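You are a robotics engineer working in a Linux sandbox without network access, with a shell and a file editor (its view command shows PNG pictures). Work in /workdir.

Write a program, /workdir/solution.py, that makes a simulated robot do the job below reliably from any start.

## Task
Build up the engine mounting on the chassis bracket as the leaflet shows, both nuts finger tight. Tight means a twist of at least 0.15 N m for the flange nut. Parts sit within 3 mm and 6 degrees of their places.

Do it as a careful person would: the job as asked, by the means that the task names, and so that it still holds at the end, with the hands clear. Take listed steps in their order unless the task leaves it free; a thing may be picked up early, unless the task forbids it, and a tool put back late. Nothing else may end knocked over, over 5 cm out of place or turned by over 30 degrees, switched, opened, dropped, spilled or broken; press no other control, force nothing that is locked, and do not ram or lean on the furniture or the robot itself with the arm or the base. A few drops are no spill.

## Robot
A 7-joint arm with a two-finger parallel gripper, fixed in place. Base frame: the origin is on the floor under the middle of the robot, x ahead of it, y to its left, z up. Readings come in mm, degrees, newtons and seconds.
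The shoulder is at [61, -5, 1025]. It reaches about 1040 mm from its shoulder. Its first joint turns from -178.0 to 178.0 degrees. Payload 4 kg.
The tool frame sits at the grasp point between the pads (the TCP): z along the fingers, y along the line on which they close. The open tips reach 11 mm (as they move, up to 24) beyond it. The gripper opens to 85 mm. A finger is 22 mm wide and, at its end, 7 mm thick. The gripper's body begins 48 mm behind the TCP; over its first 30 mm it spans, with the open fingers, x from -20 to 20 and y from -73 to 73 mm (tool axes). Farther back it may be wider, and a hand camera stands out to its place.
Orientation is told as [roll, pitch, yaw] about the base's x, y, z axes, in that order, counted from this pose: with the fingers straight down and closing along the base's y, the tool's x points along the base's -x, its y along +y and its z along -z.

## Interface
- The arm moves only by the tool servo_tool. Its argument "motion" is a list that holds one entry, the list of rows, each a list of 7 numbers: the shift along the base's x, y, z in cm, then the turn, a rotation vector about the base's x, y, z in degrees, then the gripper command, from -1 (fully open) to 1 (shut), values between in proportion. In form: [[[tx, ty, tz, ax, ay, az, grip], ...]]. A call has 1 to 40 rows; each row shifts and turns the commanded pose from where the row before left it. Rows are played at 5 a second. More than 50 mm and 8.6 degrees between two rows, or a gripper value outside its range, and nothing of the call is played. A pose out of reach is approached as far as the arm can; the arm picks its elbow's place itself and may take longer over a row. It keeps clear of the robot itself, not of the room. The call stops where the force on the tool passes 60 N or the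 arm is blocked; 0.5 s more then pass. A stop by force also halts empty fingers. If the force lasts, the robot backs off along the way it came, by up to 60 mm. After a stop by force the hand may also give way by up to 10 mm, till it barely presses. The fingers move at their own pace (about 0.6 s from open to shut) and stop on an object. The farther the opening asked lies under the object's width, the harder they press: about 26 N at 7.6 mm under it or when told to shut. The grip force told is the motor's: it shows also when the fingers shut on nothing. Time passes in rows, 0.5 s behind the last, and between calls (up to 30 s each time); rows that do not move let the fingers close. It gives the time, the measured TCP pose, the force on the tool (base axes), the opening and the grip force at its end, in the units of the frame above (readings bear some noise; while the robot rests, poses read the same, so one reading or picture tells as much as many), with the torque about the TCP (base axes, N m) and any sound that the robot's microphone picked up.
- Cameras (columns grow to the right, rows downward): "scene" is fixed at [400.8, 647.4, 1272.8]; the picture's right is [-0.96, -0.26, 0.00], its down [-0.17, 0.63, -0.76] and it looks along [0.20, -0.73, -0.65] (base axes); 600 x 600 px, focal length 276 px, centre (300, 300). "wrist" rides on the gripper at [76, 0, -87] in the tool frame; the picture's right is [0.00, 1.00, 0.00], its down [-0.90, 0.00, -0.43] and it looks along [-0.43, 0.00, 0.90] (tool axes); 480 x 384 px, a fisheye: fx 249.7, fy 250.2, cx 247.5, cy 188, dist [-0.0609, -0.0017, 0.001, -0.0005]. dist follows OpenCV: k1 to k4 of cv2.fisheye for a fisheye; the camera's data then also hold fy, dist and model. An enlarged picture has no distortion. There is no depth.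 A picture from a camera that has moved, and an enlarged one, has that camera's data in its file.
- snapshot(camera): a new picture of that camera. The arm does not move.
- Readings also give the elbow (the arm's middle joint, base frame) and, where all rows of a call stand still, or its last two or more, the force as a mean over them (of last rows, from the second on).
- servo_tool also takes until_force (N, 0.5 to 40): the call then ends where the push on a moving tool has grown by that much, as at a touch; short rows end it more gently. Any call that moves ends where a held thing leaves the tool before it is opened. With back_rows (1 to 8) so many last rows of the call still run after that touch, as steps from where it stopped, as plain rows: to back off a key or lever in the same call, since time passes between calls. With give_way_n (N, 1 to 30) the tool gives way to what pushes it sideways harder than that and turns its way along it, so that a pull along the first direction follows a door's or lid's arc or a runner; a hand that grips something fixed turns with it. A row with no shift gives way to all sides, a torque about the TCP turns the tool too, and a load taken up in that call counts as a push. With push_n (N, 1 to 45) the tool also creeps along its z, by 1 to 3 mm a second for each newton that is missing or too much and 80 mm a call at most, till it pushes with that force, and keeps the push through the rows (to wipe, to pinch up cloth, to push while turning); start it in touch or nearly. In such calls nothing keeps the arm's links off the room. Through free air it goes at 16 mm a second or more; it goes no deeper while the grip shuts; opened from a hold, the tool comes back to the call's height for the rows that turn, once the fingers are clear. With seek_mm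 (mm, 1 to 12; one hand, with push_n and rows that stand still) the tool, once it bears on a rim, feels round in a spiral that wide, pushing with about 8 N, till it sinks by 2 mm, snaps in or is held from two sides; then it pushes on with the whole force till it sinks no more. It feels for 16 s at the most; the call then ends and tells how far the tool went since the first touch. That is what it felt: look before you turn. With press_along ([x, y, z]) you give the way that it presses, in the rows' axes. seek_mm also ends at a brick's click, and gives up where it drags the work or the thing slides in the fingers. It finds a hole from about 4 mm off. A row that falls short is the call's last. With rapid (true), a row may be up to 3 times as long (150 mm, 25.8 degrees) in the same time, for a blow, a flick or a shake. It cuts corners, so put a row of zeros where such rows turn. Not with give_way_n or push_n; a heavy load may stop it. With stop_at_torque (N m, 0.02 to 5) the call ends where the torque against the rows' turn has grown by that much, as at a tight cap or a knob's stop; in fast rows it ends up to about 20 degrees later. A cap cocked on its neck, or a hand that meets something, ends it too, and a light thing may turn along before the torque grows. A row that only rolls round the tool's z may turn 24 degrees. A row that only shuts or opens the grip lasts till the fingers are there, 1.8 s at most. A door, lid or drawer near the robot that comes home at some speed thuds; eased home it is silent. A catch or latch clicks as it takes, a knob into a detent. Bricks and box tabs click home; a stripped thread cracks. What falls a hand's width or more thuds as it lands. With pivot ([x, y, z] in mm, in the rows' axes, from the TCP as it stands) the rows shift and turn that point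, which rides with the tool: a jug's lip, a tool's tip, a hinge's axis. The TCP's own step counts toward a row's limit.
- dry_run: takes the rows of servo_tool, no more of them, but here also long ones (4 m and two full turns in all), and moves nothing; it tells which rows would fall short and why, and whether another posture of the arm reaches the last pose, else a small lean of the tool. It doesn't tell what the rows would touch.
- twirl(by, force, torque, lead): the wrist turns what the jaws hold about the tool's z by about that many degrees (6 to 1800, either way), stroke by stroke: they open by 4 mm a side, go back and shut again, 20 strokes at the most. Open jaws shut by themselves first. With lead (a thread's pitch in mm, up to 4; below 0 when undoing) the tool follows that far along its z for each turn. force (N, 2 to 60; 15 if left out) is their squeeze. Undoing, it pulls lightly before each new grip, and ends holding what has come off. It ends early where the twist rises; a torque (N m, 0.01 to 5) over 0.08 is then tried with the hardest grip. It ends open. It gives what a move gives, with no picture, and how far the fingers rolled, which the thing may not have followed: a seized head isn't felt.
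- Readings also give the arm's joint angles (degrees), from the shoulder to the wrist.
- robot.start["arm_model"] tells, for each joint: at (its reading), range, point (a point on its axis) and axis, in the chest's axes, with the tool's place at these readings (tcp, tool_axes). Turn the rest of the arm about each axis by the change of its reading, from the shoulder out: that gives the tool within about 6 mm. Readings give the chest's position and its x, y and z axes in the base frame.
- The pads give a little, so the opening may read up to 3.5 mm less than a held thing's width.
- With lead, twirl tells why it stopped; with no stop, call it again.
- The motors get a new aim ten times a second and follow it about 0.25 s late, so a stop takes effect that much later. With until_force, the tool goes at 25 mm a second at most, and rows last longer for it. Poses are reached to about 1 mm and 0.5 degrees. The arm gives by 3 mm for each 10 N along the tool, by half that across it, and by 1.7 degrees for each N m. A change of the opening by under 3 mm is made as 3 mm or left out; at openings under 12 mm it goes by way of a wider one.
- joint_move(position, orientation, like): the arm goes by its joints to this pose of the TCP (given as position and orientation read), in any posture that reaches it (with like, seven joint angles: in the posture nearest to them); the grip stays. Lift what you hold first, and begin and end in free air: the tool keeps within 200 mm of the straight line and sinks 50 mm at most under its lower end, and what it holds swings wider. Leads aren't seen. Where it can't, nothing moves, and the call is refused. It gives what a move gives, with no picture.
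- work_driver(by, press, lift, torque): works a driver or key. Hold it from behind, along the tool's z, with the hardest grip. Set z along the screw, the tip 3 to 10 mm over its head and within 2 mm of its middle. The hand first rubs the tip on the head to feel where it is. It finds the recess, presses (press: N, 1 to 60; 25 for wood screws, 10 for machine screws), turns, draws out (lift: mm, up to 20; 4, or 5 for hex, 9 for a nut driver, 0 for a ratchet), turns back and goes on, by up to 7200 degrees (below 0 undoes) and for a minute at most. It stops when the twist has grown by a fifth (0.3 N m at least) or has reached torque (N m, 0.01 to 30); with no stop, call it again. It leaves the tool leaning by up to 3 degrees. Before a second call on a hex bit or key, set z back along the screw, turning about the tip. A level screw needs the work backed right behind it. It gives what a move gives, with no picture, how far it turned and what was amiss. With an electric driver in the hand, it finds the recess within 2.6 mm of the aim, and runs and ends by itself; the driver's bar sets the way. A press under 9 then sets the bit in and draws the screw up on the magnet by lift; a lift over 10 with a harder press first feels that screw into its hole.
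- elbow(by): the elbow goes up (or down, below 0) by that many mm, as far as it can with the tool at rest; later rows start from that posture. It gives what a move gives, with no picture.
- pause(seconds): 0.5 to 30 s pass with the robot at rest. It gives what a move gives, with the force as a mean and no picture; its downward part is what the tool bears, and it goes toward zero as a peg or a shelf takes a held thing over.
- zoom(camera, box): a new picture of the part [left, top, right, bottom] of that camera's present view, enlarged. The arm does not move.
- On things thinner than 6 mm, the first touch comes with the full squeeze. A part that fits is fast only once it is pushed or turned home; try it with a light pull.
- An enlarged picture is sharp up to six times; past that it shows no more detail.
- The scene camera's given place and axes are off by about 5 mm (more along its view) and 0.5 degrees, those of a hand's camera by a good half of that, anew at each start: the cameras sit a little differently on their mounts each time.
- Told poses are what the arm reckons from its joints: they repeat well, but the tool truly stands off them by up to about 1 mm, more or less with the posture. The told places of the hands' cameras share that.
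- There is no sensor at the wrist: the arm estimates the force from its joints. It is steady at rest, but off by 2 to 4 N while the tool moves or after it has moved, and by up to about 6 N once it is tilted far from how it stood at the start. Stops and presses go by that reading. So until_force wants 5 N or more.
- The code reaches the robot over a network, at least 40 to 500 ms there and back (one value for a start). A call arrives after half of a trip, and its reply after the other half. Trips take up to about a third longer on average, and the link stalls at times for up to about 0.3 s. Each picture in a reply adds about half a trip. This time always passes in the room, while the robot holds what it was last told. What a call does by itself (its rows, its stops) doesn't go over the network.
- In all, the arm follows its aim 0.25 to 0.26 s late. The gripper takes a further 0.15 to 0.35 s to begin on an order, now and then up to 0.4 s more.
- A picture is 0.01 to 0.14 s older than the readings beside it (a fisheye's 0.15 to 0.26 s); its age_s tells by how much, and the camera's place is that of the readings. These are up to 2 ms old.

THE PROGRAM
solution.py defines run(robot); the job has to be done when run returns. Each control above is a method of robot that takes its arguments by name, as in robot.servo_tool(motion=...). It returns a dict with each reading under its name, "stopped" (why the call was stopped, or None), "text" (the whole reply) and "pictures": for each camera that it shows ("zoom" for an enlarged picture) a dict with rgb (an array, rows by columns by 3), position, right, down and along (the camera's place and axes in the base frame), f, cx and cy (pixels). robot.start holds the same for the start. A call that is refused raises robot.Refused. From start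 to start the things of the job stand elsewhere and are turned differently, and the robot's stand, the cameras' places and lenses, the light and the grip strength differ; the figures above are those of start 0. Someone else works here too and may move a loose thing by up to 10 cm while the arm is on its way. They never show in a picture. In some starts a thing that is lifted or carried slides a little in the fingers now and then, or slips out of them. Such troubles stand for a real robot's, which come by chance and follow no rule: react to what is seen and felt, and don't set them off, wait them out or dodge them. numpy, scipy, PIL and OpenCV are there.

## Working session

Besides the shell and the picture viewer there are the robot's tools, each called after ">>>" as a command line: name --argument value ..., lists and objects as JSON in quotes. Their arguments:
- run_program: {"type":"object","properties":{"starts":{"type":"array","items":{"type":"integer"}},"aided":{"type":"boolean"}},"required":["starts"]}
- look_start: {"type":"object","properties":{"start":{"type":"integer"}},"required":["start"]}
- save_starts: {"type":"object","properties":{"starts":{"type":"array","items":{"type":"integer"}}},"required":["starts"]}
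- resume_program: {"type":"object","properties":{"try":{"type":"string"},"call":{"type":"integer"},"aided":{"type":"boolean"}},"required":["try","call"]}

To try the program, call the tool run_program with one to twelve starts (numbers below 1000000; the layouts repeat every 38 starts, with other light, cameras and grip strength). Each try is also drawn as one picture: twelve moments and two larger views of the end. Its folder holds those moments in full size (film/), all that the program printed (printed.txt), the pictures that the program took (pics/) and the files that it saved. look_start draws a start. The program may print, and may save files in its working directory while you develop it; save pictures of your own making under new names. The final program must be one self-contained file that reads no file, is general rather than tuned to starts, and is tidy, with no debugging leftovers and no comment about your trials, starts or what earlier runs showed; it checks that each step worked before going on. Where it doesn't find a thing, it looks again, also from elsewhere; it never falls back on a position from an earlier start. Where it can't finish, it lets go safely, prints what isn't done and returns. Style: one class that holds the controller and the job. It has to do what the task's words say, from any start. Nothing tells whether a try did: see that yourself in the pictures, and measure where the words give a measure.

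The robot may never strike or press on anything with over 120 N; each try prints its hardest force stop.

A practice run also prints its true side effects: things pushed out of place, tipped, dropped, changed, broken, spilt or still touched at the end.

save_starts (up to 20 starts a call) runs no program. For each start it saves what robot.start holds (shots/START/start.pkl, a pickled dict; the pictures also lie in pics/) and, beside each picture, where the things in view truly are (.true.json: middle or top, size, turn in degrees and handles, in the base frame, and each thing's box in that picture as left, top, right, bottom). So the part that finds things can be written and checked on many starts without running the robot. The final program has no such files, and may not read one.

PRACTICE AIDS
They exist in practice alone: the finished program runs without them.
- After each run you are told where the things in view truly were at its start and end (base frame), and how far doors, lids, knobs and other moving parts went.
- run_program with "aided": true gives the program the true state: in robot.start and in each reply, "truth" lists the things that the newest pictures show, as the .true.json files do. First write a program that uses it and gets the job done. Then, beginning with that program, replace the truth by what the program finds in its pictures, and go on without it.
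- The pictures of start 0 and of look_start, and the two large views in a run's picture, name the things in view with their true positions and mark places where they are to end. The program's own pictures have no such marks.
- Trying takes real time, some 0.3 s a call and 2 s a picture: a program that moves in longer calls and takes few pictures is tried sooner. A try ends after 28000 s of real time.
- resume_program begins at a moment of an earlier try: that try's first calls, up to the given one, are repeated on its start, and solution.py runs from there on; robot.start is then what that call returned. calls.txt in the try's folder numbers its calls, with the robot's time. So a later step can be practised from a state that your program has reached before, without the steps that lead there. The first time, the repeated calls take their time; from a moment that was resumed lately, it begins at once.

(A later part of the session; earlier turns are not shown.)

```bash
cd /workdir && sed -n 330,760p src/core.py
```

```text
        shot = self.robot.zoom(camera="wrist", box=box)["pictures"]["zoom"]
        told = Rotation.from_matrix(np.array([shot[k] for k in ("right", "down", "along")]).T).as_matrix()
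        picture = dict(rgb=shot["rgb"], told=(np.array(shot["position"], float), told),
                       K=np.array([[shot["f"], 0, shot["cx"] - 0.5], [0, shot["f"], shot["cy"] - 0.5], [0, 0, 1]]),
                       hand=(self.position, self.axes, self.width))
        return self.place_camera(picture)

    def place_camera(self, picture):
        """Corrects the told camera pose by the error of the mount."""
        place, axes = picture["told"]
        picture["eye"] = place + axes @ self.mount_error[:3]
        picture["axes"] = axes @ spin(self.mount_error[3:], 1.0)
        return picture

    def close_up(self, point, radius):
        x, y, depth = self.mount_axes @ ((point - self.position) @ self.axes - self.mount)
        half = max(radius / depth * np.hypot(1, np.hypot(x, y) / depth), 0.17)
        x, y = np.clip(x / depth, half - 1.3, 1.3 - half), np.clip(y / depth, half - 0.92, 0.95 - half)
        return self.zoom((x - half, x + half, y - half, y + half))

    def sweep(self, eye, heading, lean):
        """Puts the camera at a place and takes the whole view in tiles."""
        axes = self.hand_axes(heading, lean)
        self.travel(eye - axes @ self.mount, axes)
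        return [self.zoom(window) for window in TILES]

    def stereo(self, spot, height, slant=0.0):
        """Two sweeps side by side that look down on a spot, at a slant if the arm cannot get over it."""
        for slant in np.arange(slant, 41, 4.0):
            heading = self.azimuth(spot)
            eye = spot + height * (UP - np.tan(np.radians(slant)) * flat(heading))
            axes = self.hand_axes(heading, slant + 8)
            if self.reachable(eye - axes @ self.mount, axes) or apart(eye, self.shoulder) < 500:
                break
        return [self.sweep(eye + side * 22 * flat(heading + 90), heading, slant + 8) for side in (1, -1)]

    # ---- edges

    @staticmethod
    def grid(middle, half, scale, angle=0.0):
        """A level grid: its map from cells to the base frame, its cells per mm and its size."""
        half = np.broadcast_to(half, 2)
        steps = spin(UP, angle)[:2, :2]
        return np.c_[steps / scale, middle[:2] - steps @ half], scale, tuple(int(2 * h * scale) + 1 for h in half)

    @staticmethod
    def rectify(picture, image, level, grid):
        """The image as it lies on a level plane, and the cells that it covers."""
        plane = np.r_[grid[0], [[0, 0, level]]]
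        plane[:, 2] -= picture["eye"]
        warp, size = picture["K"] @ picture["axes"].T @ plane, grid[2]
        inside = np.zeros(image.shape[:2], np.uint8)
        inside[3:-3, 3:-3] = 1
        seen = cv2.warpPerspective(inside, warp, size, flags=cv2.WARP_INVERSE_MAP | cv2.INTER_NEAREST)
        seen &= warp[2, 0] * np.arange(size[0]) + warp[2, 1] * np.arange(size[1])[:, None] + warp[2, 2] > 0
        return cv2.warpPerspective(image, warp, size, flags=cv2.WARP_INVERSE_MAP | cv2.INTER_LINEAR,
                                   borderMode=cv2.BORDER_REPLICATE), seen

    @staticmethod
    def shades(picture, black=15.0, blur=0.0):
        """The picture's log brightness. Contrast fades out under the black level."""
        return cv2.GaussianBlur(np.log(picture["rgb"].astype(np.float32) + black), (0, 0), np.hypot(0.7, blur))

    def clean_shades(self, picture, detail):
        """Shades that reach into the shadows and are smoothed more there. The detail is in pixels per mm."""
        fine, coarse = (self.shades(picture, 4.0, share * detail) for share in (0.12, 0.5))
        return fine + np.clip(3.7 - coarse, 0, 1) * (coarse - fine)

    @staticmethod
    def edges(image, floor, power=1.0):
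        """Edge directions as doubled-angle vectors, of about length one wherever the contrast exceeds the floor."""
        gx, gy = (cv2.Scharr(image, cv2.CV_32F, i, 1 - i, scale=1 / 32) for i in (1, 0))
        xx, yy, xy = (cv2.transform(term, np.full((1, 3), 1 / 3)) for term in (gx * gx, gy * gy, gx * gy))
        return np.dstack([xx - yy, 2 * xy]) / ((xx + yy + floor ** 2) ** power)[..., None]

    def edge_field(self, pictures, level, grid):
        """The mean edges of several pictures on a level plane, where only edges of that height coincide."""
        total = np.zeros(grid[2][::-1] + (2,), np.float32)
        count = np.zeros(grid[2][::-1], np.float32)
        for picture in pictures:
            image, seen = self.rectify(picture, self.shades(picture, 4.0), level, grid)
            x, y, w, h = cv2.boundingRect(seen)
            if min(w, h) >= 3:
                part = np.s_[y:y + h, x:x + w]
                total[part] += self.edges(image[part], 0.04) * seen[part][..., None]
                count[part] += seen[part]
        return total / np.maximum(count, 2)[..., None]

    @staticmethod
    def correlate(field, weights, normals):
        weights = weights / weights.sum()
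        return sum(cv2.filter2D(field[..., i], -1, (weights * part(2 * normals)).astype(np.float32),
                                borderType=cv2.BORDER_CONSTANT) for i, part in enumerate((np.cos, np.sin)))

    def ring_score(self, field, radius):
        n = int(radius) + 2
        y, x = np.mgrid[-n:n + 1, -n:n + 1]
        return self.correlate(field, np.maximum(0, 1 - abs(np.hypot(x, y) - radius)), np.arctan2(y, x))

    def box_score(self, field, half, angle, scale, end_weight):
        n = int(np.hypot(*half) * scale) + 2
        y, x = np.mgrid[-n:n + 1, -n:n + 1]
        c, s, _ = flat(angle)
        along, across = abs(c * x + s * y) - half[0] * scale, abs(c * y - s * x) - half[1] * scale
        ends = along > across
        weights = np.maximum(0, 1 - abs(np.maximum(along, across))) * np.where(ends, end_weight, 1)
        return self.correlate(field, weights, np.radians(angle + np.where(ends, 0, 90)))

    @staticmethod
    def peaks(score, grid, least, gap, most):
        score, found = score.copy(), []
        while len(found) < most:
            _, best, _, cell = cv2.minMaxLoc(score)
            if best < least:
                break
            found.append((best, grid[0] @ np.r_[cell, 1]))
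            cv2.circle(score, cell, int(gap * grid[1]), -1.0, -1)
        return found

    # ---- calibration

    @staticmethod
    def matched_rays(pictures):
        """Camera places, camera axes and rays of the features that show in two pictures."""
        owners, rays, looks = [], [], []
        for number, picture in enumerate(pictures):
            grey = cv2.cvtColor(picture["rgb"], cv2.COLOR_RGB2GRAY)
            keys, found = cv2.SIFT_create(900, contrastThreshold=0.01).detectAndCompute(grey, None)
            if keys:
                pixels = np.array([(key.pt[0] - 0.25, key.pt[1] - 0.25, 1.0) for key in keys])
                owners += [number] * len(keys)
                rays.append(pixels @ np.linalg.inv(picture["K"]).T)
                looks.append(found)
        owners, rays, looks = np.array(owners), np.concatenate(rays), np.concatenate(looks)
        groups = cv2.FlannBasedMatcher().knnMatch(looks, looks, 6)
        pairs = np.array([(m.queryIdx, m.trainIdx) for group in groups for m in group[:-1]
                          if m.distance < 0.85 * group[-1].distance]).T
        eyes, axes = (np.array([p["told"][i] for p in pictures])[owners[pairs]] for i in (0, 1))
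        moved = np.linalg.norm(eyes[0] - eyes[1], axis=1) > 20
        return eyes[:, moved], axes[:, moved], rays[pairs][:, moved]

    @staticmethod
    def parallax(matches, error, level):
        """How far apart each pair of rays meets the bench, for a given mount error and bench height."""
        eyes, axes, rays = matches
        eyes = eyes + axes @ error[:3]
        rays = np.einsum("...ij,...j->...i", axes, rays @ spin(error[3:], 1.0).T)
        spots = eyes[..., :2] + rays[..., :2] * (level - eyes[..., 2:]) / rays[..., 2:]
        return spots[0] - spots[1]

    def rough_level(self, pictures):
        matches = self.matched_rays(pictures)
        levels = pictures[0]["eye"][2] - np.arange(200, 700, 2.0)
        votes = [np.sum(np.linalg.norm(self.parallax(matches, self.mount_error, level), axis=1) < 0.8)
                 for level in levels]
        return levels[np.argmax(votes)] if max(votes) > 60 else None

    def calibrate(self, pictures):
        """Finds the error of the camera's mount and the bench's height that make the pictures agree."""
        matches, guess = self.matched_rays(pictures), np.r_[self.mount_error, self.level]
        for limit, scale in ((15.0, 2.0), (4.0, 0.5), (1.5, 0.4)):
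            close = np.linalg.norm(self.parallax(matches, guess[:6], guess[6]), axis=1) < limit
            chosen = [entry[:, close] for entry in matches]
            guess = least_squares(lambda x: self.parallax(chosen, x[:6], x[6]).ravel(), guess,
                                  loss="cauchy", f_scale=scale).x
        self.mount_error, self.level = guess[:6], guess[6]
        for picture in pictures:
            self.place_camera(picture)

    # ---- models

    @staticmethod
    def circle(radius, height, x=0.0):
        """Points of a level circle, each followed by its tangent."""
        turn = np.linspace(0, 2 * np.pi, int(16 + 2 * radius), endpoint=False)
        c, s = np.cos(turn), np.sin(turn)
        return np.c_[x + radius * c, radius * s, height + 0 * c, -s, c, 0 * c]

    @staticmethod
    def line(start, end):
        """Points of a line, each followed by its tangent."""
        run = np.subtract(end, start)
        points = np.linspace(start, end, int(np.linalg.norm(run) / 1.5) + 3)[1:-1]
        return np.c_[points, np.tile(run / np.linalg.norm(run), (len(points), 1))]

    @staticmethod
    def solid(kind, points):
        """Which points, in the part's own frame, lie inside it."""
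        x, y, z = np.moveaxis(points, -1, 0)
        if kind == "foot":
            off = abs(x) - SPAN / 2
            plate = (np.hypot(np.maximum(off, 0), y) < FOOT_END) & (np.hypot(off, y) > FOOT_HOLE) & (z < FOOT_PLATE)
            return (plate | (abs(points) < LUG).all(-1)) & (z > 0)
        section = np.zeros((640, 320), np.uint8)
        cv2.fillPoly(section, [np.round(10 * np.array(PROFILES[kind]) + (0, 10)).astype(np.int32)], 1)
        section = cv2.erode(section, np.ones((5, 5), np.uint8))
        return section[np.clip(10 * z + 10, 0, 639).astype(int), np.clip(10 * np.hypot(x, y), 0, 319).astype(int)] > 0

    def creases(self, kind, eye):
        """The part's edges, with the outlines of its walls as seen from the eye, in its own frame."""
        if kind == "foot":
            found = []
            for side in (-1, 1):
                rim = self.circle(FOOT_END, FOOT_PLATE, side * SPAN / 2)
                found += [self.circle(FOOT_HOLE, z, side * SPAN / 2) for z in (0, FOOT_PLATE)]
                found += [rim[abs(rim[:, 0]) > SPAN / 2],
                          self.line(*[(x, side * FOOT_END, FOOT_PLATE) for x in (-SPAN / 2, SPAN / 2)])[::2],
                          self.line(LUG * (-1, side, 1), LUG * (1, side, 1)),
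                          self.line(LUG * (side, -1, 1), LUG * (side, 1, 1))]
            return np.concatenate(found)
        profile = PROFILES[kind]
        found = [self.circle(r, z) for r, z in profile if r > 0]
        if kind == "nut":
            return np.concatenate(found[:4] + found[6:])
        for (r0, z0), (r1, z1) in zip(profile, profile[1:]):
            if z1 - z0 > 11 and np.hypot(*eye[:2]) > 2 * r0:
                for side in (-1, 1):
                    out = flat(bearing(eye) + side * np.degrees(np.arccos(r0 / np.hypot(*eye[:2]))))
                    found.append(self.line(r0 * out + z0 * UP, r1 * out + z1 * UP))
        return np.concatenate(found)

    def outline(self, part):
        return part.place + self.creases(part.kind, UP)[::3, :3] @ part.axes.T

    @staticmethod
    def behind_fingers(picture, points):
        place, axes, width = picture["hand"]
        eye, points = (picture["eye"] - place) @ axes, (points - place) @ axes
        hidden = np.zeros(len(points), bool)
        for x in (12.0, 0.0, -12.0):
            share = (eye[0] - x) / np.maximum(eye[0] - points[:, 0], 1e-3)
            _, y, z = (eye + share[:, None] * (points - eye)).T
            hidden |= (share < 1) & (z < fingertip(width) + 1) & ((abs(y) > width / 2 - 1) | (z < -46))
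        return hidden

    @staticmethod
    def project(picture, points):
        seen = (points - picture["eye"]) @ picture["axes"] @ picture["K"].T
        return seen[..., :2] / np.maximum(seen[..., 2:], 1e-3)

    def visible_creases(self, kind, place, axes, picture):
        """The edge points that nothing hides in this picture, with the edge directions to expect there."""
        creases = self.creases(kind, (picture["eye"] - place) @ axes)
        points = place + creases[:, :3] @ axes.T
        sight = picture["eye"] - points
        sight /= np.linalg.norm(sight, axis=1, keepdims=True)
        rays = points[:, None] + np.geomspace(0.5, 80, 50)[:, None] * sight[:, None]
        hidden = self.behind_fingers(picture, points)
        for other in [Part(kind, place, axes)] + self.built + self.studs * (kind != "stud"):
            if apart(other.place, place) < 70:
                hidden |= self.solid(other.kind, (rays - other.place) @ np.linalg.inv(other.axes).T).any(1)
        pixels = self.project(picture, points)
        keep = ~hidden & ((pixels > 3) & (pixels < np.array(picture["rgb"].shape[1::-1]) - 4)).all(1)
        dx, dy = (self.project(picture, points + creases[:, 3:] @ axes.T * 0.1) - pixels).T
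        normals = 2 * np.arctan2(dx, -dy)[keep]
        return creases[keep, :3], np.c_[np.cos(normals), np.sin(normals)]

    def fit(self, part, pictures, shifts, turns=()):
        """Moves the part along the given shifts and turns, each about as long as the doubt, to match the pictures."""
        ways = np.array([(*way, 0, 0, 0) for way in shifts] + [(0, 0, 0, *way) for way in turns])
        random = np.random.default_rng(0)
        mean, spread = np.zeros(len(ways)), np.eye(len(ways))
        pivot = KINDS[part.kind].height / 2 * UP if part.kind in KINDS else UP

        def poses(amounts):
            steps = amounts @ ways
            axes = Rotation.from_rotvec(steps[..., 3:], degrees=True).as_matrix() @ part.axes
            return part.place + steps[..., :3] + (part.axes - axes) @ pivot, axes

        def scores(amounts, views):
            places, axes = poses(amounts)
            total = np.zeros(len(amounts))
            for picture, field, points, normals in views:
                pixels = self.project(picture, places[:, None] + points @ axes.transpose(0, 2, 1))
                total += (cv2.remap(field, pixels.astype(np.float32), None, cv2.INTER_LINEAR) * normals).sum((1, 2))
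            return total / max(sum(len(view[2]) for view in views), 40)

        def viewed(blur, power):
            views = []
            for picture in pictures:
                points, normals = self.visible_creases(part.kind, *poses(mean), picture)
                if len(points) > 10:
                    detail = picture["K"][0, 0] / np.linalg.norm(part.place - picture["eye"])
                    field = self.edges(self.clean_shades(picture, detail), 0.028 / np.sqrt(detail), power)
                    views.append((picture, cv2.GaussianBlur(field, (0, 0), blur * detail), points, normals))
            return views

        for blur, power, draws, rounds in ((0.6, 1.0, 150 * len(ways), 4), (0.1, 0.75, 60 * len(ways), 9)):
            views = viewed(blur, power)
            for _ in range(rounds):
                amounts = np.r_[random.multivariate_normal(mean, spread, draws), [mean]]
                merit = scores(amounts, views) * (1 - 0.006 * np.minimum((amounts ** 2).sum(1), 25))
                best = amounts[np.argsort(-merit)[:draws // 10]]
                mean, spread = best[:len(best) // 3].mean(0), 1.5 * np.cov(best.T) + 1e-6 * np.eye(len(ways))
            mean, spread = best[0], spread + 0.005 * np.eye(len(ways))
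        return Part(part.kind, *poses(mean), float(scores(mean[None], viewed(0.1, 1.0))[0]))

    def fit_standing(self, part, pictures, doubt):
        turns = [doubt * UP] if part.kind == "foot" or 45 < part.tilt < 135 else ()
        return self.fit(part, pictures, doubt * EYE[:2], turns)

    # ---- obstacles

    def stereo_points(self, left, right):
        """Points on and over the bench, from a pair of sweeps."""
        eye, base = left[0]["eye"], right[0]["eye"] - left[0]["eye"]
        height = eye[2] - self.level
        scale = 370 / height
        grid = self.grid(eye + 0.35 * height * flat(bearing(base) + 90), np.array([1.6, 0.95]) * height, scale,
                         bearing(base))
        sides = []
        for pictures in (left, right):
            image, mask = np.zeros(grid[2][::-1] + (3,), np.uint8), np.zeros(grid[2][::-1], np.uint8)
            for picture in pictures[::-1]:
                shades = np.clip((self.shades(picture) - 2.7) * 87, 0, 255).astype(np.uint8)
                tile, seen = self.rectify(picture, shades, self.level, grid)
                image[seen > 0], mask = tile[seen > 0], mask | seen
            sides.append((image, cv2.erode(mask, np.ones((9, 9), np.uint8))))
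        matcher = cv2.StereoSGBM_create(-40, 112, 5, 400, 3200, 1, 31, 12, 120, 1, cv2.STEREO_SGBM_MODE_HH4)
        padded = [np.pad(image, ((24, 24), (0, 0), (0, 0))) for image, _ in sides]
        shift = np.concatenate([matcher.compute(*(image[top:top + 168] for image in padded))[24:-24]
                                for top in range(0, grid[2][1], 120)]) / 16.0
        rows, columns = np.nonzero((shift > -4) & (sides[0][1] > 0))
        shift = shift[rows, columns]
        both = sides[1][1][rows, np.clip(columns - shift, 0, grid[2][0] - 1).astype(int)] > 0
        shift -= np.median(np.r_[shift[both & (shift < 1.2)], 0])
        feet = np.c_[np.c_[columns, rows, np.ones_like(rows)] @ grid[0].T, np.full(len(rows), self.level)]
        return (feet + (shift / (shift + np.hypot(*base[:2]) * scale))[:, None] * (eye - feet))[both]

    def cells(self, points):
        cells = np.round((points[..., :2] - self.middle[:2]) / 2).astype(int) + len(self.relief) // 2
        return tuple(np.moveaxis(np.clip(cells, 0, len(self.relief) - 1), -1, 0)[::-1])

    def map_relief(self, left, right):
        points = self.stereo_points(left, right)
        fresh = np.full_like(self.relief, -99.0)
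        np.maximum.at(fresh, self.cells(points), points[:, 2] - self.level)
        fresh = cv2.medianBlur(fresh, 3)
        tall = (self.relief > 60) & (fresh > 10)
        self.relief = np.where(tall, np.maximum(self.relief, fresh), np.where(fresh > -99, fresh, self.relief))

    def relief_at(self, points, margin):
        """The greatest height within the margin of each point."""
        disc = cv2.getStructuringElement(cv2.MORPH_ELLIPSE, (int(margin) // 2 * 2 + 1,) * 2)
        return cv2.dilate(self.relief, disc)[self.cells(points)]

    def stamp(self, points, height, margin=0):
        """Sets the relief to a known height within the outline of the points."""
        hull = cv2.convexHull(np.c_[self.cells(points)[::-1]].astype(np.int32))
        cv2.fillConvexPoly(self.relief, hull, float(height))
        if margin:
            cv2.polylines(self.relief, [hull], True, float(height), margin)

    def stamp_part(self, part):
        points = self.outline(part)
        heights = points[:, 2] - self.level
        if part.kind == "foot":
            lug = heights > heights.max() - 15
            self.stamp(points, heights[~lug].max())
            self.stamp(points[lug], heights.max(), 2)
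        else:
            self.stamp(points, heights.max(), 3 * (part.kind in ("stud", "sleeve")))

    def stamp_assembly(self):
        bracket = self.seat("foot", 0, 0)
        for half, height in (((102, 61), FLANGE), ((100, 40), DECK)):
            corners = [(x * half[0], y * half[1], 0) for x in (-1, 1) for y in (-1, 1)]
            self.stamp(bracket.place + corners @ bracket.axes.T, height)
        for part in self.built + self.studs:
            self.stamp_part(part)

    @staticmethod
    @lru_cache
    def hand_points(*widths):
        """Points on the underside of the camera, the gripper and its fingers at these openings, in the tool frame."""
        boxes = [(-20, 20, -73, 73, -45), (-56, 46, -46, 46, -76), (40, 102, -26, 26, -74), (-48, 48, -48, 48, -140)]
        for width, side in product(widths, (-1, 1)):
            tip, inner = fingertip(width), width / 2
            boxes += [(-11, 11, side * inner, side * (inner + 7), tip),
                      (-16, 16, side * inner, side * (inner + 22), tip - 30)]
        points = []
        for x0, x1, y0, y1, z in boxes:
            gap = 5 if z > -30 else 12
            xs, ys = (np.linspace(a, b, int(round(abs(b - a)) / gap) + 2) for a, b in ((x0, x1), (y0, y1)))
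            points += [(x, y, z) for x in xs for y in ys]
            wall = (15, 35, 60, 90) if z < -70 else (15, 35)
            points += [(x, y, z - up) for x in (x0, x1) for y in ys[::2] for up in wall]
        return np.array(points)

    def headroom(self, points):
        """How far the points have to rise to pass well over the relief."""
        return (self.level + 12 + np.maximum(self.relief_at(points, 18), 14) - points[..., 2]).max(-1)

    def room(self, points):
        """The sideways clearance of the points from the relief; below zero where they would touch."""
        heights = points[..., 2] - self.level
        room = 0
        for margin in (0, 2, 4, 6, 8, 10, 12, 14):
            relief = self.relief_at(points, margin)
            room = room + 2 * (heights > np.where(relief < 5.5, -1, relief + margin / 2)).all(-1)
        return room - 2

    # ---- finding things

    def find_bracket(self):
        """Looks over the bench from one place after another till the bracket shows."""
        eye = np.r_[(self.shoulder + 400 * flat(self.azimuth(self.aim)))[:2], self.aim[2] + 150]
        visited = []
        for attempt in range(10):
            heading = self.azimuth(eye)
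            pictures = [picture for side in (25, -25)
                        for picture in self.sweep(eye + side * flat(heading + 90), heading, 18.0)]
            level = self.rough_level(pictures)
            goal = self.shoulder + 550 * flat(self.azimuth(self.position) + 30 * (attempt + 1) * (-1) ** attempt)
            if level is not None:
                self.level = level
                score, angle, spot = self.best_bracket(pictures, eye + 100 * flat(heading))
                if score > 0.5 and abs(wrap(self.azimuth(spot) - heading)) < 15 or score > 0.62:
                    self.middle = np.r_[spot, level]
                    inward = angle + 90 + 180 * (abs(wrap(angle + 90 - self.azimuth(spot))) > 90)
                    self.inward, self.sideways = flat(inward), flat(inward + 90)
                    return
                if score > 0.3 and all(apart(spot, other) > 80 for other in visited):
                    goal = spot
            visited.append(goal)
            reach = np.clip(apart(goal, self.shoulder) - 70, 330, 560)
            eye[:2] = (self.shoulder + reach * flat(self.azimuth(goal)))[:2]
        raise Stuck("the bracket was not found")

    def best_bracket(self, pictures, around):
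        """Score, bearing and place of the outline that is most like the bracket."""
```

```bash
cd /workdir && sed -n 760,1320p src/core.py | cut -c1-130 | head -c 29900
```

```text
        """Score, bearing and place of the outline that is most like the bracket."""
        grid = self.grid(around, 600, 0.5)
        flanges, deck = (self.edge_field(pictures, self.level + height, grid) for height in (FLANGE - 2, DECK))
        found = []
        for angle in np.arange(0, 180, 2.0):
            score = (0.7 * self.box_score(deck, (99.5, 39.5), angle, 0.5, 2)
                     + 0.3 * self.box_score(flanges, (99.5, 60), angle, 0.5, 0))
            found += [(value, angle, spot) for value, spot in self.peaks(score, grid, -1, 1, 1)]
        return max(found, key=lambda entry: entry[0])

    def survey(self):
        """Views the bench round the bracket: calibrates, maps it and lists the parts. False if the studs are amiss."""
        stands = [(self.middle + u * self.sideways + n * self.inward, 370, slant)
                  for u, n, slant in ((-20, -50, 0), (-190, -50, 0), (-190, 150, 22), (90, 150, 22), (150, -50, 0))]
        pairs = [self.stereo(*stand) for stand in stands]
        self.views = list(zip(stands, pairs))
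        low = []
        for heading in (bearing(self.sideways), bearing(self.sideways) - 180):
            self.travel(self.middle + 260 * UP, self.hand_axes(heading))
            low += self.sweep(self.middle + 240 * UP + 76 * flat(heading), heading, 0)
            self.move(self.middle + 260 * UP, rest=0)
        pictures = [picture for pair in pairs for side in pair for picture in side]
        self.calibrate(pictures + low)
        self.middle[2] = self.level
        self.studs = [self.fit(Part("stud", self.middle + side * SPAN / 2 * self.sideways + DECK * UP, EYE),
                               low + pictures[:6], 4 * EYE[:2]) for side in (-1, 1)]
        if abs(apart(self.studs[0].place, self.studs[1].place) - SPAN) > 2:
            return False
        for number in (2, 3, 4, 1, 0):
            self.map_relief(*pairs[number])
        self.stamp_assembly()
        self.parts = self.detect(pictures, self.grid(self.middle, (540, 300), 1.0, bearing(self.sideways)))
        return True

    def detect(self, pictures, grid):
        """The parts that surely stand upright within the grid. All fits, also the poor ones, join the candidates."""
        fields = {height: self.edge_field(pictures, self.level + height, grid) for height in (3, 8, 14, 21, 44)}
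        found = []
        for name, kind in KINDS.items():
            score = np.mean([self.ring_score(fields[height], radius) for radius, height in kind.rings], axis=0)
            spots = [np.r_[spot, self.level] for _, spot in self.peaks(score, grid, 0.35, 20, 6)]
            guesses = [Part(name, spot, EYE) for spot in spots]
            if name == "foot":
                guesses = [Part(name, (a + b) / 2, spin(UP, bearing(b - a))) for a, b in combinations(spots, 2)
                           if abs(apart(a, b) - SPAN) < 4]
            for guess in guesses:
                showing = [p for p in pictures if (abs(self.project(p, guess.place + 10 * UP) - 240) < 235).all()]
                showing.sort(key=lambda p: apart(p["eye"], guess.place))
                part = self.fit_standing(guess, showing[:4], 1.0)
                self.candidates.append(part)
                excess = self.relief_at(guess.place, kind.radius) - kind.height
                if part.rank > kind.least and (name == "foot" or -8 < excess < 14):
                    found.append(part)
        parts, feet = [], [part for part in self.parts if part.kind == "foot"]
        for part in sorted(found, key=lambda p: -p.rank - KINDS[p.kind].radius / 50):
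            if not any(other.covers(part.place) for other in parts + feet * (part.kind != "foot")):
                parts.append(part)
        return parts

    def scan(self, stand):
        """Looks at one stretch of the bench anew and updates the relief and the list of parts."""
        self.unflip_wrist()
        spot, (left, right) = stand[0], self.stereo(*stand)
        self.raise_elbow()
        self.map_relief(left, right)
        found = self.detect(left + right, self.grid(spot, (300, 170), 1.0, self.azimuth(spot) + 90))
        self.parts = found + [part for part in self.parts if apart(part.place, spot) > 90
                              and all(apart(part.place, other.place) > 15 for other in found)]
        for part in self.parts:
            if part.kind == "sleeve":
                self.stamp_part(part)
        self.stamp_assembly()
        return found, (left, right)

    def look_for(self, name):
        """An upright part of this kind, seen just now where it was listed or else anywhere on the bench."""
        def trust(part):
            return part.score - 0.3 * sum(apart(part.place, spot) < 10 for spot in self.misses)

        stops = [self.middle + u * self.sideways + n * self.inward
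                 for u, n in ((0, -60), (-250, -60), (-460, -100), (-460, 120), (-200, 130), (100, 130), (270, 0))]
        self.candidates = []
        while True:
            known = [part for part in self.parts if part.kind == name and trust(part) > 0]
            if known:
                spot = max(known, key=trust).place
            elif stops:
                spot = stops.pop(0)
            else:
                return self.look_closer([part for part in self.candidates if part.kind == name and trust(part) > 0.1])
            found, _ = self.scan((np.r_[spot[:2], self.level], 330, 0))
            near = [part for part in found if part.kind == name and apart(part.place, spot) < 130 and trust(part) > 0]
            if near:
                return max(near, key=trust)

    def look_closer(self, doubtful):
        """The first of these doubtful finds that close-ups from several sides bear out."""
        doubtful = [part for part in doubtful if part.score > 0.33 and self.plausible(part)
                    and not any(other.covers(part.place) and other.rank > 1.1 * part.rank for other in self.parts)]
        for _ in range(4):
            if not doubtful:
                break
            part = max(doubtful, key=lambda found: found.score)
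            doubtful = [other for other in doubtful if apart(other.place, part.place) > 15]
            pictures = self.views_of(part.kind, part.centre)
            seen = max((self.fit_standing(Part(name, part.place, part.axes), pictures, 2.0) for name in KINDS),
                       key=lambda found: found.score)
            if seen.kind == part.kind and seen.score > 0.45:
                self.scan((seen.place, 330, 0))
                return seen
        return None

    def plausible(self, part):
        """Whether the part lies neither inside the bench or the bracket nor where one is built in."""
        bracket = self.seat("foot", 0, 0)
        x, y, z = ((self.outline(part) - bracket.place) @ bracket.axes).T
        return ((z > DECK * ((abs(x) < 95) & (abs(y) < 35)) - 8).all()
                and all(np.linalg.norm(part.centre - other.centre) > 4 for other in self.built))

    def changes(self, before, after, reach):
        """The spots where both sweeps of a pair show edges that were not there before."""
        eye, base = after[0][0]["eye"], after[1][0]["eye"] - after[0][0]["eye"]
        grid = self.grid(eye, (520, 260), 1.0, bearing(base))
        sides = []
        for pictures in zip(before, after):
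            fresh = np.zeros(grid[2][::-1], np.float32)
            for tiles in zip(*pictures):
                (old, seen), (new, shown) = (self.rectify(tile, self.shades(tile), self.level, grid) for tile in tiles)
                old, new = (np.sqrt(np.linalg.norm(self.edges(image, 0, 0), axis=2)) for image in (old, new))
                gain = np.clip(12 * (new - 1.3 * cv2.dilate(old, None) - 0.02), 0, 1)
                fresh = np.maximum(fresh, gain * cv2.erode(seen & shown, None))
            sides.append(cv2.GaussianBlur(fresh, (0, 0), 0.8))
        overlaps = np.array([sides[0] * np.roll(sides[1], shift, axis=1) for shift in range(13)])
        marked = (overlaps.max(0) > 0.2).astype(np.uint8)
        count, labels = cv2.connectedComponents(cv2.dilate(marked, np.ones((reach, reach), np.uint8)))
        found = []
        for label in range(1, count):
            rows, columns = np.nonzero((labels == label) & (marked > 0))
            weights = overlaps[:, rows, columns].sum(1)
            spot = np.r_[grid[0] @ (*cv2.minEnclosingCircle(np.c_[columns, rows].astype(np.int32))[0], 1), self.level]
            share = np.argmax(weights) / (np.argmax(weights) + np.hypot(*base[:2]))
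            found.append((weights.max(), spot + share * (eye - spot)))
        found.sort(key=lambda entry: -entry[0])
        return [spot for weight, spot in found[:5] if weight > 12]

    def views_of(self, name, spot):
        """Close-ups of a part at a spot, from up to four sides."""
        self.unflip_wrist()
        heading, pictures = self.azimuth(spot), []
        radius = 110 if name == "foot" else np.hypot(KINDS[name].radius, KINDS[name].height / 2) + 25
        self.opening = 85.0
        for across, back in ((0, 10), (120, 30), (0, 140), (-120, 30), (0, -110), (120, 140), (-120, 140), (0, 230)):
            axes = self.hand_axes(heading, np.clip(12 + back / 8, 0, 40))
            point = spot + across * flat(heading + 90) - back * flat(heading) + 250 * UP - axes @ self.mount
            point[2] += max(0, self.headroom(point + self.hand_points(self.opening) @ axes.T))
            if len(pictures) < 4 and self.reachable(point, axes):
                self.travel(point, axes)
                pictures.append(self.close_up(spot, radius))
        return pictures

    def find_pose(self, name, spot, pictures):
        """The best fit of a part near the spot, whichever way up it lies."""
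        kind = KINDS[name]
        if name == "foot":
            doubt, attitudes = 14, [spin(UP, heading) for heading in range(0, 180, 6)]
        else:
            doubt, tilts = 7, np.linspace(0, 90, 5) if name == "sleeve" else np.linspace(0, 180, 9)
            attitudes = [spin(UP, heading) @ spin(EYE[1], tilt) for tilt in tilts
                         for heading in np.linspace(0, 360, int(1 + 16 * np.sin(np.radians(tilt))), endpoint=False)]
        guesses = [Part(name, spot - kind.height / 2 * axes[:, 2], axes) for axes in attitudes]
        found = [self.fit(guess, pictures[:1], doubt * EYE[:2], [4 * UP]) for guess in guesses]
        ray = (pictures[0]["eye"] - spot) / np.linalg.norm(pictures[0]["eye"] - spot)
        for keep, doubt in ((10, 1.0), (3, 0.4)):
            found.sort(key=lambda part: -part.score)
            found = [self.fit(part, pictures, doubt * np.array([EYE[0], EYE[1], 7 * ray]),
                              8 * doubt * part.axes.T[:3 if name == "foot" else 2]) for part in found[:keep]]
        best = max(found, key=lambda part: part.score)
        return best.upended() if name == "sleeve" and best.tilt > 90 else best

    def suspects(self, name, near):
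        """Spots where a lost part may lie, the likeliest first."""
        yield from [spot for spot in self.hints if apart(spot, near) < 20]
        order = sorted(self.views[1:], key=lambda view: apart(view[0][0], near))
        for stand, before in self.views[:1] + order:
            spots = self.changes(before, self.scan(stand)[1], 41 if name == "foot" else 13)
            yield from sorted(spots, key=lambda spot: apart(spot, near))
            yield from self.hints

    def find_fallen(self, name, near):
        """Searches for a part that has fallen or been knocked over."""
        tried = []
        for spot in self.suspects(name, near):
            if all(np.linalg.norm(spot - other) > 12 for other in tried):
                tried.append(spot)
                pictures = self.views_of(name, spot)
                part = self.find_pose(name, spot, pictures) if pictures else None
                if part and part.score > 0.55 and self.plausible(part):
                    self.scan((np.r_[part.centre[:2], self.level], 330, 0))
                    return part
        return None

    def find(self, name, lost):
        if lost is None:
            part = self.look_for(name) or self.find_fallen(name, self.middle)
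        else:
            part = self.find_fallen(name, lost) or self.look_for(name)
        if not part:
            raise Stuck(f"no {name} was found")
        return part

    # ---- picking

    def grasp_pose(self, stand, tips, width, heading, lean=0.0, corner=None):
        """The tool pose for a grip. The corner tells how far from their middle the pads' ends cross the part's axis."""
        axes = self.hand_axes(heading, lean)
        if corner is None:
            sag = 8 * abs(axes[2, 0])
            extra = min(sag, 0.3 * tips)
            corner, tips = (sag - extra) / (axes[2, 0] or 1), tips + extra
        point = tips * UP - axes @ (-corner, 0, fingertip(width))
        return stand.place + stand.axes @ point, stand.axes @ axes

    def grips(self, part):
        """The ways to take a part as it lies: the frame it stands in, fingertip height, width and heading."""
        kind = KINDS[part.kind]
        if part.kind == "foot":
            return [(part, kind.tips, kind.width, heading) for heading in (0, 180)]
        if not 45 < part.tilt < 135:
            stand = part.upended() if part.tilt > 90 else part
            return [(stand, kind.tips, kind.width, heading) for heading in range(0, 360, 10)]
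        base = np.r_[part.centre[:2], self.outline(part)[:, 2].min()]
        stand = Part(part.kind, base, spin(UP, bearing(part.axes[:, 2])))
        return [(stand, tips, width, heading) for tips in ((2.5, 5.5) if kind.radius < 20 else (12,))
                for width, heading in ((kind.width, 0), (kind.height, 90), (kind.width, 180), (kind.height, 270))]

    def righting(self, name, axis):
        """The lean that brings a held axis most nearly upright, and the tilt that is then left."""
        axis = -axis if name == "sleeve" and axis[2] > 0 else axis
        lean = np.clip(np.degrees(np.arctan2(axis[0], -axis[2])), -42, 50)
        return lean, np.degrees(np.arccos(np.clip(self.hand_axes(0, lean)[2] @ axis, -1, 1)))

    def plan_grasp(self, part):
        """The best roomy grasp, or else a narrow one with the pads' corners that disregards low relief."""
        outline = self.outline(part)
        self.stamp(outline, outline[:, 2].min() - self.level - 2, 6)
        for low, gaps, corners in ((0, (16, 9), (None,)), (15, (9, 4), (-9, -5, 0, 5, 9))):
            self.relief[self.relief < low] = 0
            for other in self.parts:
                if 15 < apart(other.place, part.place) < 130 and other.score > 0.7:
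                    self.stamp_part(other)
            self.stamp_assembly()
            plan = self.choose(list(self.grasps(part, gaps, corners)))
            if plan:
                return plan
        return None

    def grasps(self, part, gaps, corners):
        """Plans for all grips and leans: cost, tool pose, points of the hand, width and spare opening."""
        leans = (0, 5, 10, 15, 20, 26, 33, 40, 48, 55, -5, -10, -15, -20, -26)
        for (stand, tips, width, heading), lean, gap, corner in product(self.grips(part), leans, gaps, corners):
            point, axes = self.grasp_pose(stand, tips + 1.5 * (corner is not None), width, heading, lean, corner)
            cost = 0.9 * abs(lean) + 4 * (lean != 0)
            if part.tilt > 45:
                cost = 0.6 * self.righting(part.kind, part.axes[:, 2] @ axes)[1] + 0.1 * abs(lean) + tips
            cost += sum(12 * max(np.trace(axes.T @ turned) - 2, 0) for there, turned in self.tried
                        if apart(point, there) < 15)
            if axes[2, 2] < -0.55 and axes[2, 0] > -0.6:
                body = self.hand_points(width, width + gap)
                yield cost + 2 * abs(corner or 0) - gap / 3, point, axes, body, width, gap

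    def choose(self, plans):
        """The best of the plans (cost, point, axes, points of the body, ...) that has room and is in reach."""
        merits = [merit for first in range(0, len(plans), 200) for merit in self.merits(plans[first:first + 200])]
        return plans[np.argmax(merits)] if np.isfinite(merits).any() else None

    def merits(self, plans):
        costs, points, axes, bodies = (np.array(entries) for entries in list(zip(*plans))[:4])
        bodies = points[:, None] + bodies @ axes.transpose(0, 2, 1)
        rooms, rises = self.room(bodies), np.maximum(self.headroom(bodies), 100)
        twists = abs(wrap(np.array(list(map(self.heading, axes))) - list(map(self.azimuth, points))))
        allowed = ((rooms >= 0) & (twists <= 140) & self.reachable(points, axes)
                   & self.reachable(points + rises[:, None] * UP, axes))
        return np.where(allowed, 3 * np.minimum(rooms, 8) + rooms - costs - 0.02 * twists, -np.inf)

    def look_at(self, part):
        kind = KINDS[part.kind]
        radius = 85 if part.kind == "foot" else np.hypot(kind.radius, kind.height / 2) + 10
        return [self.close_up(part.centre, radius)]

    def pick(self, part):
        """Hovers, looks again, grips and measures how the part sits in the hand. Tells whether it is held."""
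        plan = self.plan_grasp(part)
        if not plan:
            return False
        _, point, axes, _, self.gauge, gap = plan
        self.tried.append((point, axes))
        self.opening = self.gauge + gap
        rise = self.outline(part)[:, 2].max() + 25 - (point + self.hand_points(self.gauge) @ axes.T)[:, 2].min()
        if not self.travel(point + rise * UP, axes):
            return False
        pictures = self.look_at(part)
        seen = self.fit_standing(part, pictures, 2.0)
        if seen.score < max(0.5 * part.score, 0.8 * self.fit_standing(part.upended(), pictures, 2.0).score):
            return False
        turn = seen.axes @ part.axes.T
        point, axes = seen.place + turn @ (point - part.place), turn @ axes
        self.move(np.r_[point[:2], self.aim[2] - 10], axes, rest=1)
        if self.move(point, pace=5, until_force=9):
            self.settle(point)
            self.jaws(self.gauge - 5 if "rubber" in part.kind else 0)
            if self.holding:
                self.held = self.in_hand(self.fit_standing(self.squeezed(seen), self.look_at(seen), 1.0))
                self.parts = [other for other in self.parts if apart(other.place, seen.place) > 15]
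                self.origin = self.aim, self.aim_axes
                if abs(seen.place[2] - self.level) < 1:
                    self.spots.append(seen.place)
                self.move(self.aim + 15 * UP, pace=8, rest=1)
                return True
            self.jaws(self.gauge + gap)
        self.move(self.aim + 50 * UP)
        return False

    def squeezed(self, part):
        """The part as the fingers flatten it."""
        ratio = min((self.width + 0.6) / self.gauge, 1.0) if "rubber" in part.kind else 1.0
        across = self.axes[:, 1]
        return Part(part.kind, part.place, (EYE + (ratio - 1) * np.outer(across, across)) @ part.axes)

    def in_hand(self, part):
        left, _, right = np.linalg.svd(part.axes)
        return Part(part.kind, (part.place - self.position) @ self.axes, self.axes.T @ left @ right, part.score)

    def in_room(self, part):
        return Part(part.kind, self.position + self.axes @ part.place, self.axes @ part.axes, part.score)

    @property
    def holding(self):
        return self.reading["grip_force"] > 1.5 and abs(self.width - self.gauge) < 7

    def stand_up(self):
        """Sets the held part down on a free spot, as nearly upright as the hand can turn it."""
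        self.move(self.aim + 10 * UP)
        self.check_held()
        held = self.held
        best = self.righting(held.kind, held.axes[:, 2])[0] * (abs(held.axes[1, 2]) < 0.7)
        body = np.r_[self.outline(held), self.hand_points(self.width + 13)]
        plans = []
        for spot in self.spots:
            crowding = 0.05 * self.relief_at(spot, 90) + 0.15 * max(apart(spot, self.shoulder) - 630, 0)
            for twist, share in product(range(-135, 136, 15), (1.0, 0.85, 0.7, 0.5, 0.0)):
                axes = self.hand_axes(self.azimuth(spot) + twist, share * best)
                point = np.r_[(spot - axes @ held.centre)[:2], self.level - (body @ axes.T)[:, 2].min()]
                outward = axes @ held.axes[:, 2] @ flat(self.azimuth(spot))
                plans.append(((1 - share) * abs(best) + 4 * outward + crowding, point, axes, body))
        plan = self.choose(plans)
        if plan:
            self.origin = plan[1:3]
        self.set_down()

    def set_down(self):
        point, axes = self.origin
        self.travel(point + 15 * UP, axes)
        self.move(point - 3 * UP, pace=2, until_force=6)
        self.hints = [self.in_room(self.held).centre]
        self.let_go()

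    def check_held(self):
        """Measures anew how the part sits in the fingers. Tells whether it was seen there."""
        part = self.squeezed(self.in_room(self.held))
        pictures = self.look_at(part)
        x, y, _ = self.axes.T
        ray = part.centre - pictures[0]["eye"]
        ray /= np.linalg.norm(ray)
        fits = []
        for doubt in (1.0, 2.0, 3.5):
            fits.append(self.fit(part, pictures, [1.5 * doubt * np.cross(ray, y), 0.3 * y, 1.2 * doubt * ray],
                                 [0.7 * x, 2.5 * doubt * y]))
            fits[-1].score -= 0.03 * (doubt - 1)
            if fits[-1].score > 0.7:
                break
        best = max(fits, key=lambda found: found.score)
        if best.score > 0.4:
            self.held = self.in_hand(best)
        return best.score > 0.4

    # ---- placing

    def seat(self, name, number, height):
        """A part on stud number 0 or 1, with its base at this height over the bench."""
        line = self.studs[1].place - self.studs[0].place
        middle = self.studs[0].place + line / 2 if name == "foot" else self.studs[number].place
        return Part(name, np.r_[middle[:2], self.level + height], spin(UP, bearing(line)))

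    def stud_heading(self):
        heading = bearing(self.studs[1].place - self.studs[0].place)
        return heading + 180 * (abs(wrap(heading - self.azimuth(self.middle))) > 90)

    def holding_pose(self, goal, heading):
        """The tool pose that holds the part upright with its base at the goal."""
        axes = self.hand_axes(heading)
        axes = Rotation.align_vectors([UP], [axes @ self.held.axes[:, 2]])[0].as_matrix() @ axes
        return goal - axes @ self.held.place, axes

    def plan_placing(self, goal):
        """The heading that leaves the hand most room at the goal."""
        along = self.stud_heading()
        body = self.hand_points(self.width + 13)
        body = body[body[:, 2] < fingertip(self.width) - 25]
        plan = self.choose([(abs(turn) / 15, *self.holding_pose(goal, along + turn), body, along + turn)
                            for turn in range(-180, 180, 180 if self.held.kind == "foot" else 15)])
        return plan[-1] if plan else along

    def put_on(self, number):
        """Lowers the held part over its stud and lets go, if it goes down far enough."""
        name = self.held.kind
        rest = STUD_END if name == "nut" else KINDS[name].seat
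        hover = self.seat(name, number, STUD_TOP + 7).place
        heading = self.plan_placing(self.seat(name, number, rest).place)
        for attempt in range(3):
            if attempt and name != "foot":
                self.travel(*self.holding_pose(hover + 20 * UP - (KINDS[name].radius + 22) * flat(heading), heading))
                self.sight_stud(number)
                hover = self.seat(name, number, STUD_TOP + 7).place
            if not (self.travel(*self.holding_pose(hover, heading)) and self.line_up(hover, heading)):
                return False
            top = self.aim
            self.move(top - (STUD_TOP + 12 - rest) * UP, pace=3, until_force=9)
            gap = self.in_room(self.held).place[2] - self.level - rest
            if gap < 2.8 or "rubber" in name and gap + rest < SLEEVE_TOP + 1.5:
                self.let_go()
                return True
            self.move(top + 8 * UP, pace=6, until_force=15)
        return False

    def line_up(self, hover, heading):
        """Brings the part, as it is seen in the fingers, over its stud."""
        for _ in range(3):
            if not self.check_held():
                return False
            point, axes = self.holding_pose(hover, heading)
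            if apart(point, self.position) < 0.45 and abs(point[2] - self.position[2]) < 3:
                break
            self.settle(point, axes)
        return True

    def sight_stud(self, number):
        end = self.close_up(self.seat("stud", number, STUD_TOP - 6).place, 20)
        self.studs[number] = self.fit(self.studs[number], [end], 1.5 * EYE[:2])

    def let_go(self):
        self.held = None
        self.jaws(self.width + 13)
        self.move(np.r_[self.aim[:2], max(self.aim[2] + 25, self.level + 125)], pace=15, rest=1)

    def sits(self, name, number, height):
        """Looks whether the part is on its stud at this height."""
        part = self.seat(name, number, height)
        self.opening = 70
        self.travel(self.seat(name, number, 135).place, self.hand_axes(self.stud_heading()))
        found = self.fit(part, self.look_at(part), [0.5 * EYE[0], 0.5 * EYE[1], 1.5 * UP])
        return found.score > 0.45 and apart(found.place, part.place) < 2.5 and abs(found.place - part.place)[2] < 3.5

    def twirl(self, number, height, by, torque):
        """Turns the nut. Tells how far the fingers rolled and whether the twist reached the torque."""
        self.opening = KINDS["nut"].width + 13
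        stand = Part("nut", self.seat("nut", number, height).place, EYE)
        point, axes = self.grasp_pose(stand, KINDS["nut"].tips, KINDS["nut"].width, self.stud_heading())
        self.move(point + 15 * UP, axes)
        self.move(point, pace=5, until_force=9)
        self.settle(point)
        self.reading = self.robot.twirl(by=by, lead=PITCH, force=15, torque=torque)
        self.aim, self.aim_axes, self.opening = self.position, self.axes, self.width
        rolled, tight = abs(self.reading["fingers rolled"]), "torque" in (self.reading["stopped"] or "")
        self.move(self.aim + 15 * UP, pace=8, rest=1)
        return rolled, tight

    def tighten(self, number):
        """Runs the nut down till it is seen seated and a second try meets the torque again."""
        seat, height = KINDS["nut"].seat, STUD_END
        for torque in (0.3, 0.3, 0.3, 0.3, 0.25, 0.25, 0.22, 0.22):
            rolled, tight = self.twirl(number, height, 720, torque)
            height = max(height - PITCH * rolled / 360, seat)
            if tight and self.sits("nut", number, seat):
                if self.twirl(number, seat, 120, 0.22)[1]:
                    return
        raise Stuck("the nut did not come tight")

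    # ---- the job

    def build_in(self, name, number):
        """Finds, fetches and seats one part, and goes after it again if it is moved, slips or lies askew."""
        height = STUD_END if name == "nut" else KINDS[name].seat
        goal, lost = self.seat(name, number, height), None
        for _ in range(12):
            part = self.find(name, lost)
            if np.linalg.norm(part.centre - goal.centre) < 2.5 and part.tilt < 5:
                break
            self.hints = [part.centre]
            try:
                if not self.pick(part):
                    self.misses.append(part.place)
                    lost = None if lost is None else part.centre
                    continue
                if part.tilt > 45 or not self.put_on(number):
                    self.stand_up()
                    lost = self.hints[0]
                    continue
            except Dropped:
                self.held = None
            lost = self.position
            if apart(lost, goal.place) < 60 and self.sits(name, number, height):
                break
        else:
            raise Stuck(f"the {name} could not be put in")
        if name == "nut":
            self.tighten(number)
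        self.built.append(self.seat(name, number, KINDS[name].seat))
        self.stamp_assembly()
        if name not in ("foot", "nut"):
            self.sight_stud(number)
        self.views[0] = self.views[0][0], self.stereo(*self.views[0][0])

    def stand_back(self):
        """Sets down whatever is still held and lifts the hand clear."""
        if self.held:
            with suppress(Dropped):
                self.set_down()
            self.held = None
        self.opening = float(np.clip(self.width, self.opening, 85))
        self.move(np.r_[self.aim[:2], max(self.aim[2], self.level + 200)], pace=20)

    def get_bearings(self):
        for _ in range(3):
            self.find_bracket()
            if self.survey():
                return
        raise Stuck("the studs were not found")

    def job(self):
        steps = [(name, number) for name in KINDS for number in range(1 if name == "foot" else 2)]
        try:
            self.get_bearings()
            while steps:
                self.build_in(*steps[0])
                steps.pop(0)
        except (Stuck, self.robot.Refused) as reason:
            print(f"Stopped: {reason}. Not done:", ", ".join(f"{name} {number + 1}" for name, number in steps))
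        finally:
            self.stand_back()


def run(robot):
    Fitter(robot).job()
```

```bash
cd /workdir && ls runs | tail -20 && ls runs/036_start80 && head -60 runs/036_start80/calls.txt | cut -c1-260
```

```text
032_start51
032_start52
032_start53
032_start54
032_start55
032_start56
032_start57
032_start88
034_start88
035_start88
036_start76
036_start77
036_start78
036_start79
036_start80
036_start81
036_start82
036_start83
036_start84
036_start88
calls.txt
film
film.png
items.pkl
log.pkl
pics
printed.txt
solution.py
states.pkl
1 1.0 s servo_tool
2 1.9 s servo_tool
3 2.9 s servo_tool
4 3.1 s zoom
5 3.4 s zoom
6 3.8 s zoom
7 5.0 s servo_tool
8 9.6 s servo_tool
9 9.8 s zoom
10 10.2 s zoom
11 10.5 s zoom
12 16.4 s servo_tool
13 17.4 s servo_tool
14 18.3 s servo_tool
15 18.5 s zoom
16 18.8 s zoom
17 19.1 s zoom
18 20.2 s servo_tool
19 21.1 s servo_tool
20 22.0 s servo_tool
21 22.2 s zoom
22 22.5 s zoom
23 22.8 s zoom
24 26.9 s servo_tool
25 27.1 s zoom
26 27.4 s zoom
27 27.7 s zoom
28 29.5 s servo_tool
29 29.8 s zoom
30 30.1 s zoom
31 30.4 s zoom
32 39.7 s servo_tool
33 41.5 s servo_tool
34 42.6 s servo_tool
35 44.1 s servo_tool
36 44.3 s zoom
37 44.6 s zoom
38 45.0 s zoom
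39 46.0 s servo_tool
40 46.9 s servo_tool
41 47.8 s servo_tool
42 48.0 s zoom
43 48.4 s zoom
44 48.7 s zoom
45 49.7 s servo_tool
46 50.6 s servo_tool
47 51.5 s servo_tool
48 51.7 s zoom
49 52.1 s zoom
50 52.4 s zoom
51 53.4 s servo_tool
52 54.3 s servo_tool
53 55.2 s servo_tool
54 55.5 s zoom
55 55.8 s zoom
56 56.1 s zoom
57 57.1 s servo_tool
58 58.0 s servo_tool
59 58.9 s servo_tool
60 59.1 s zoom
```

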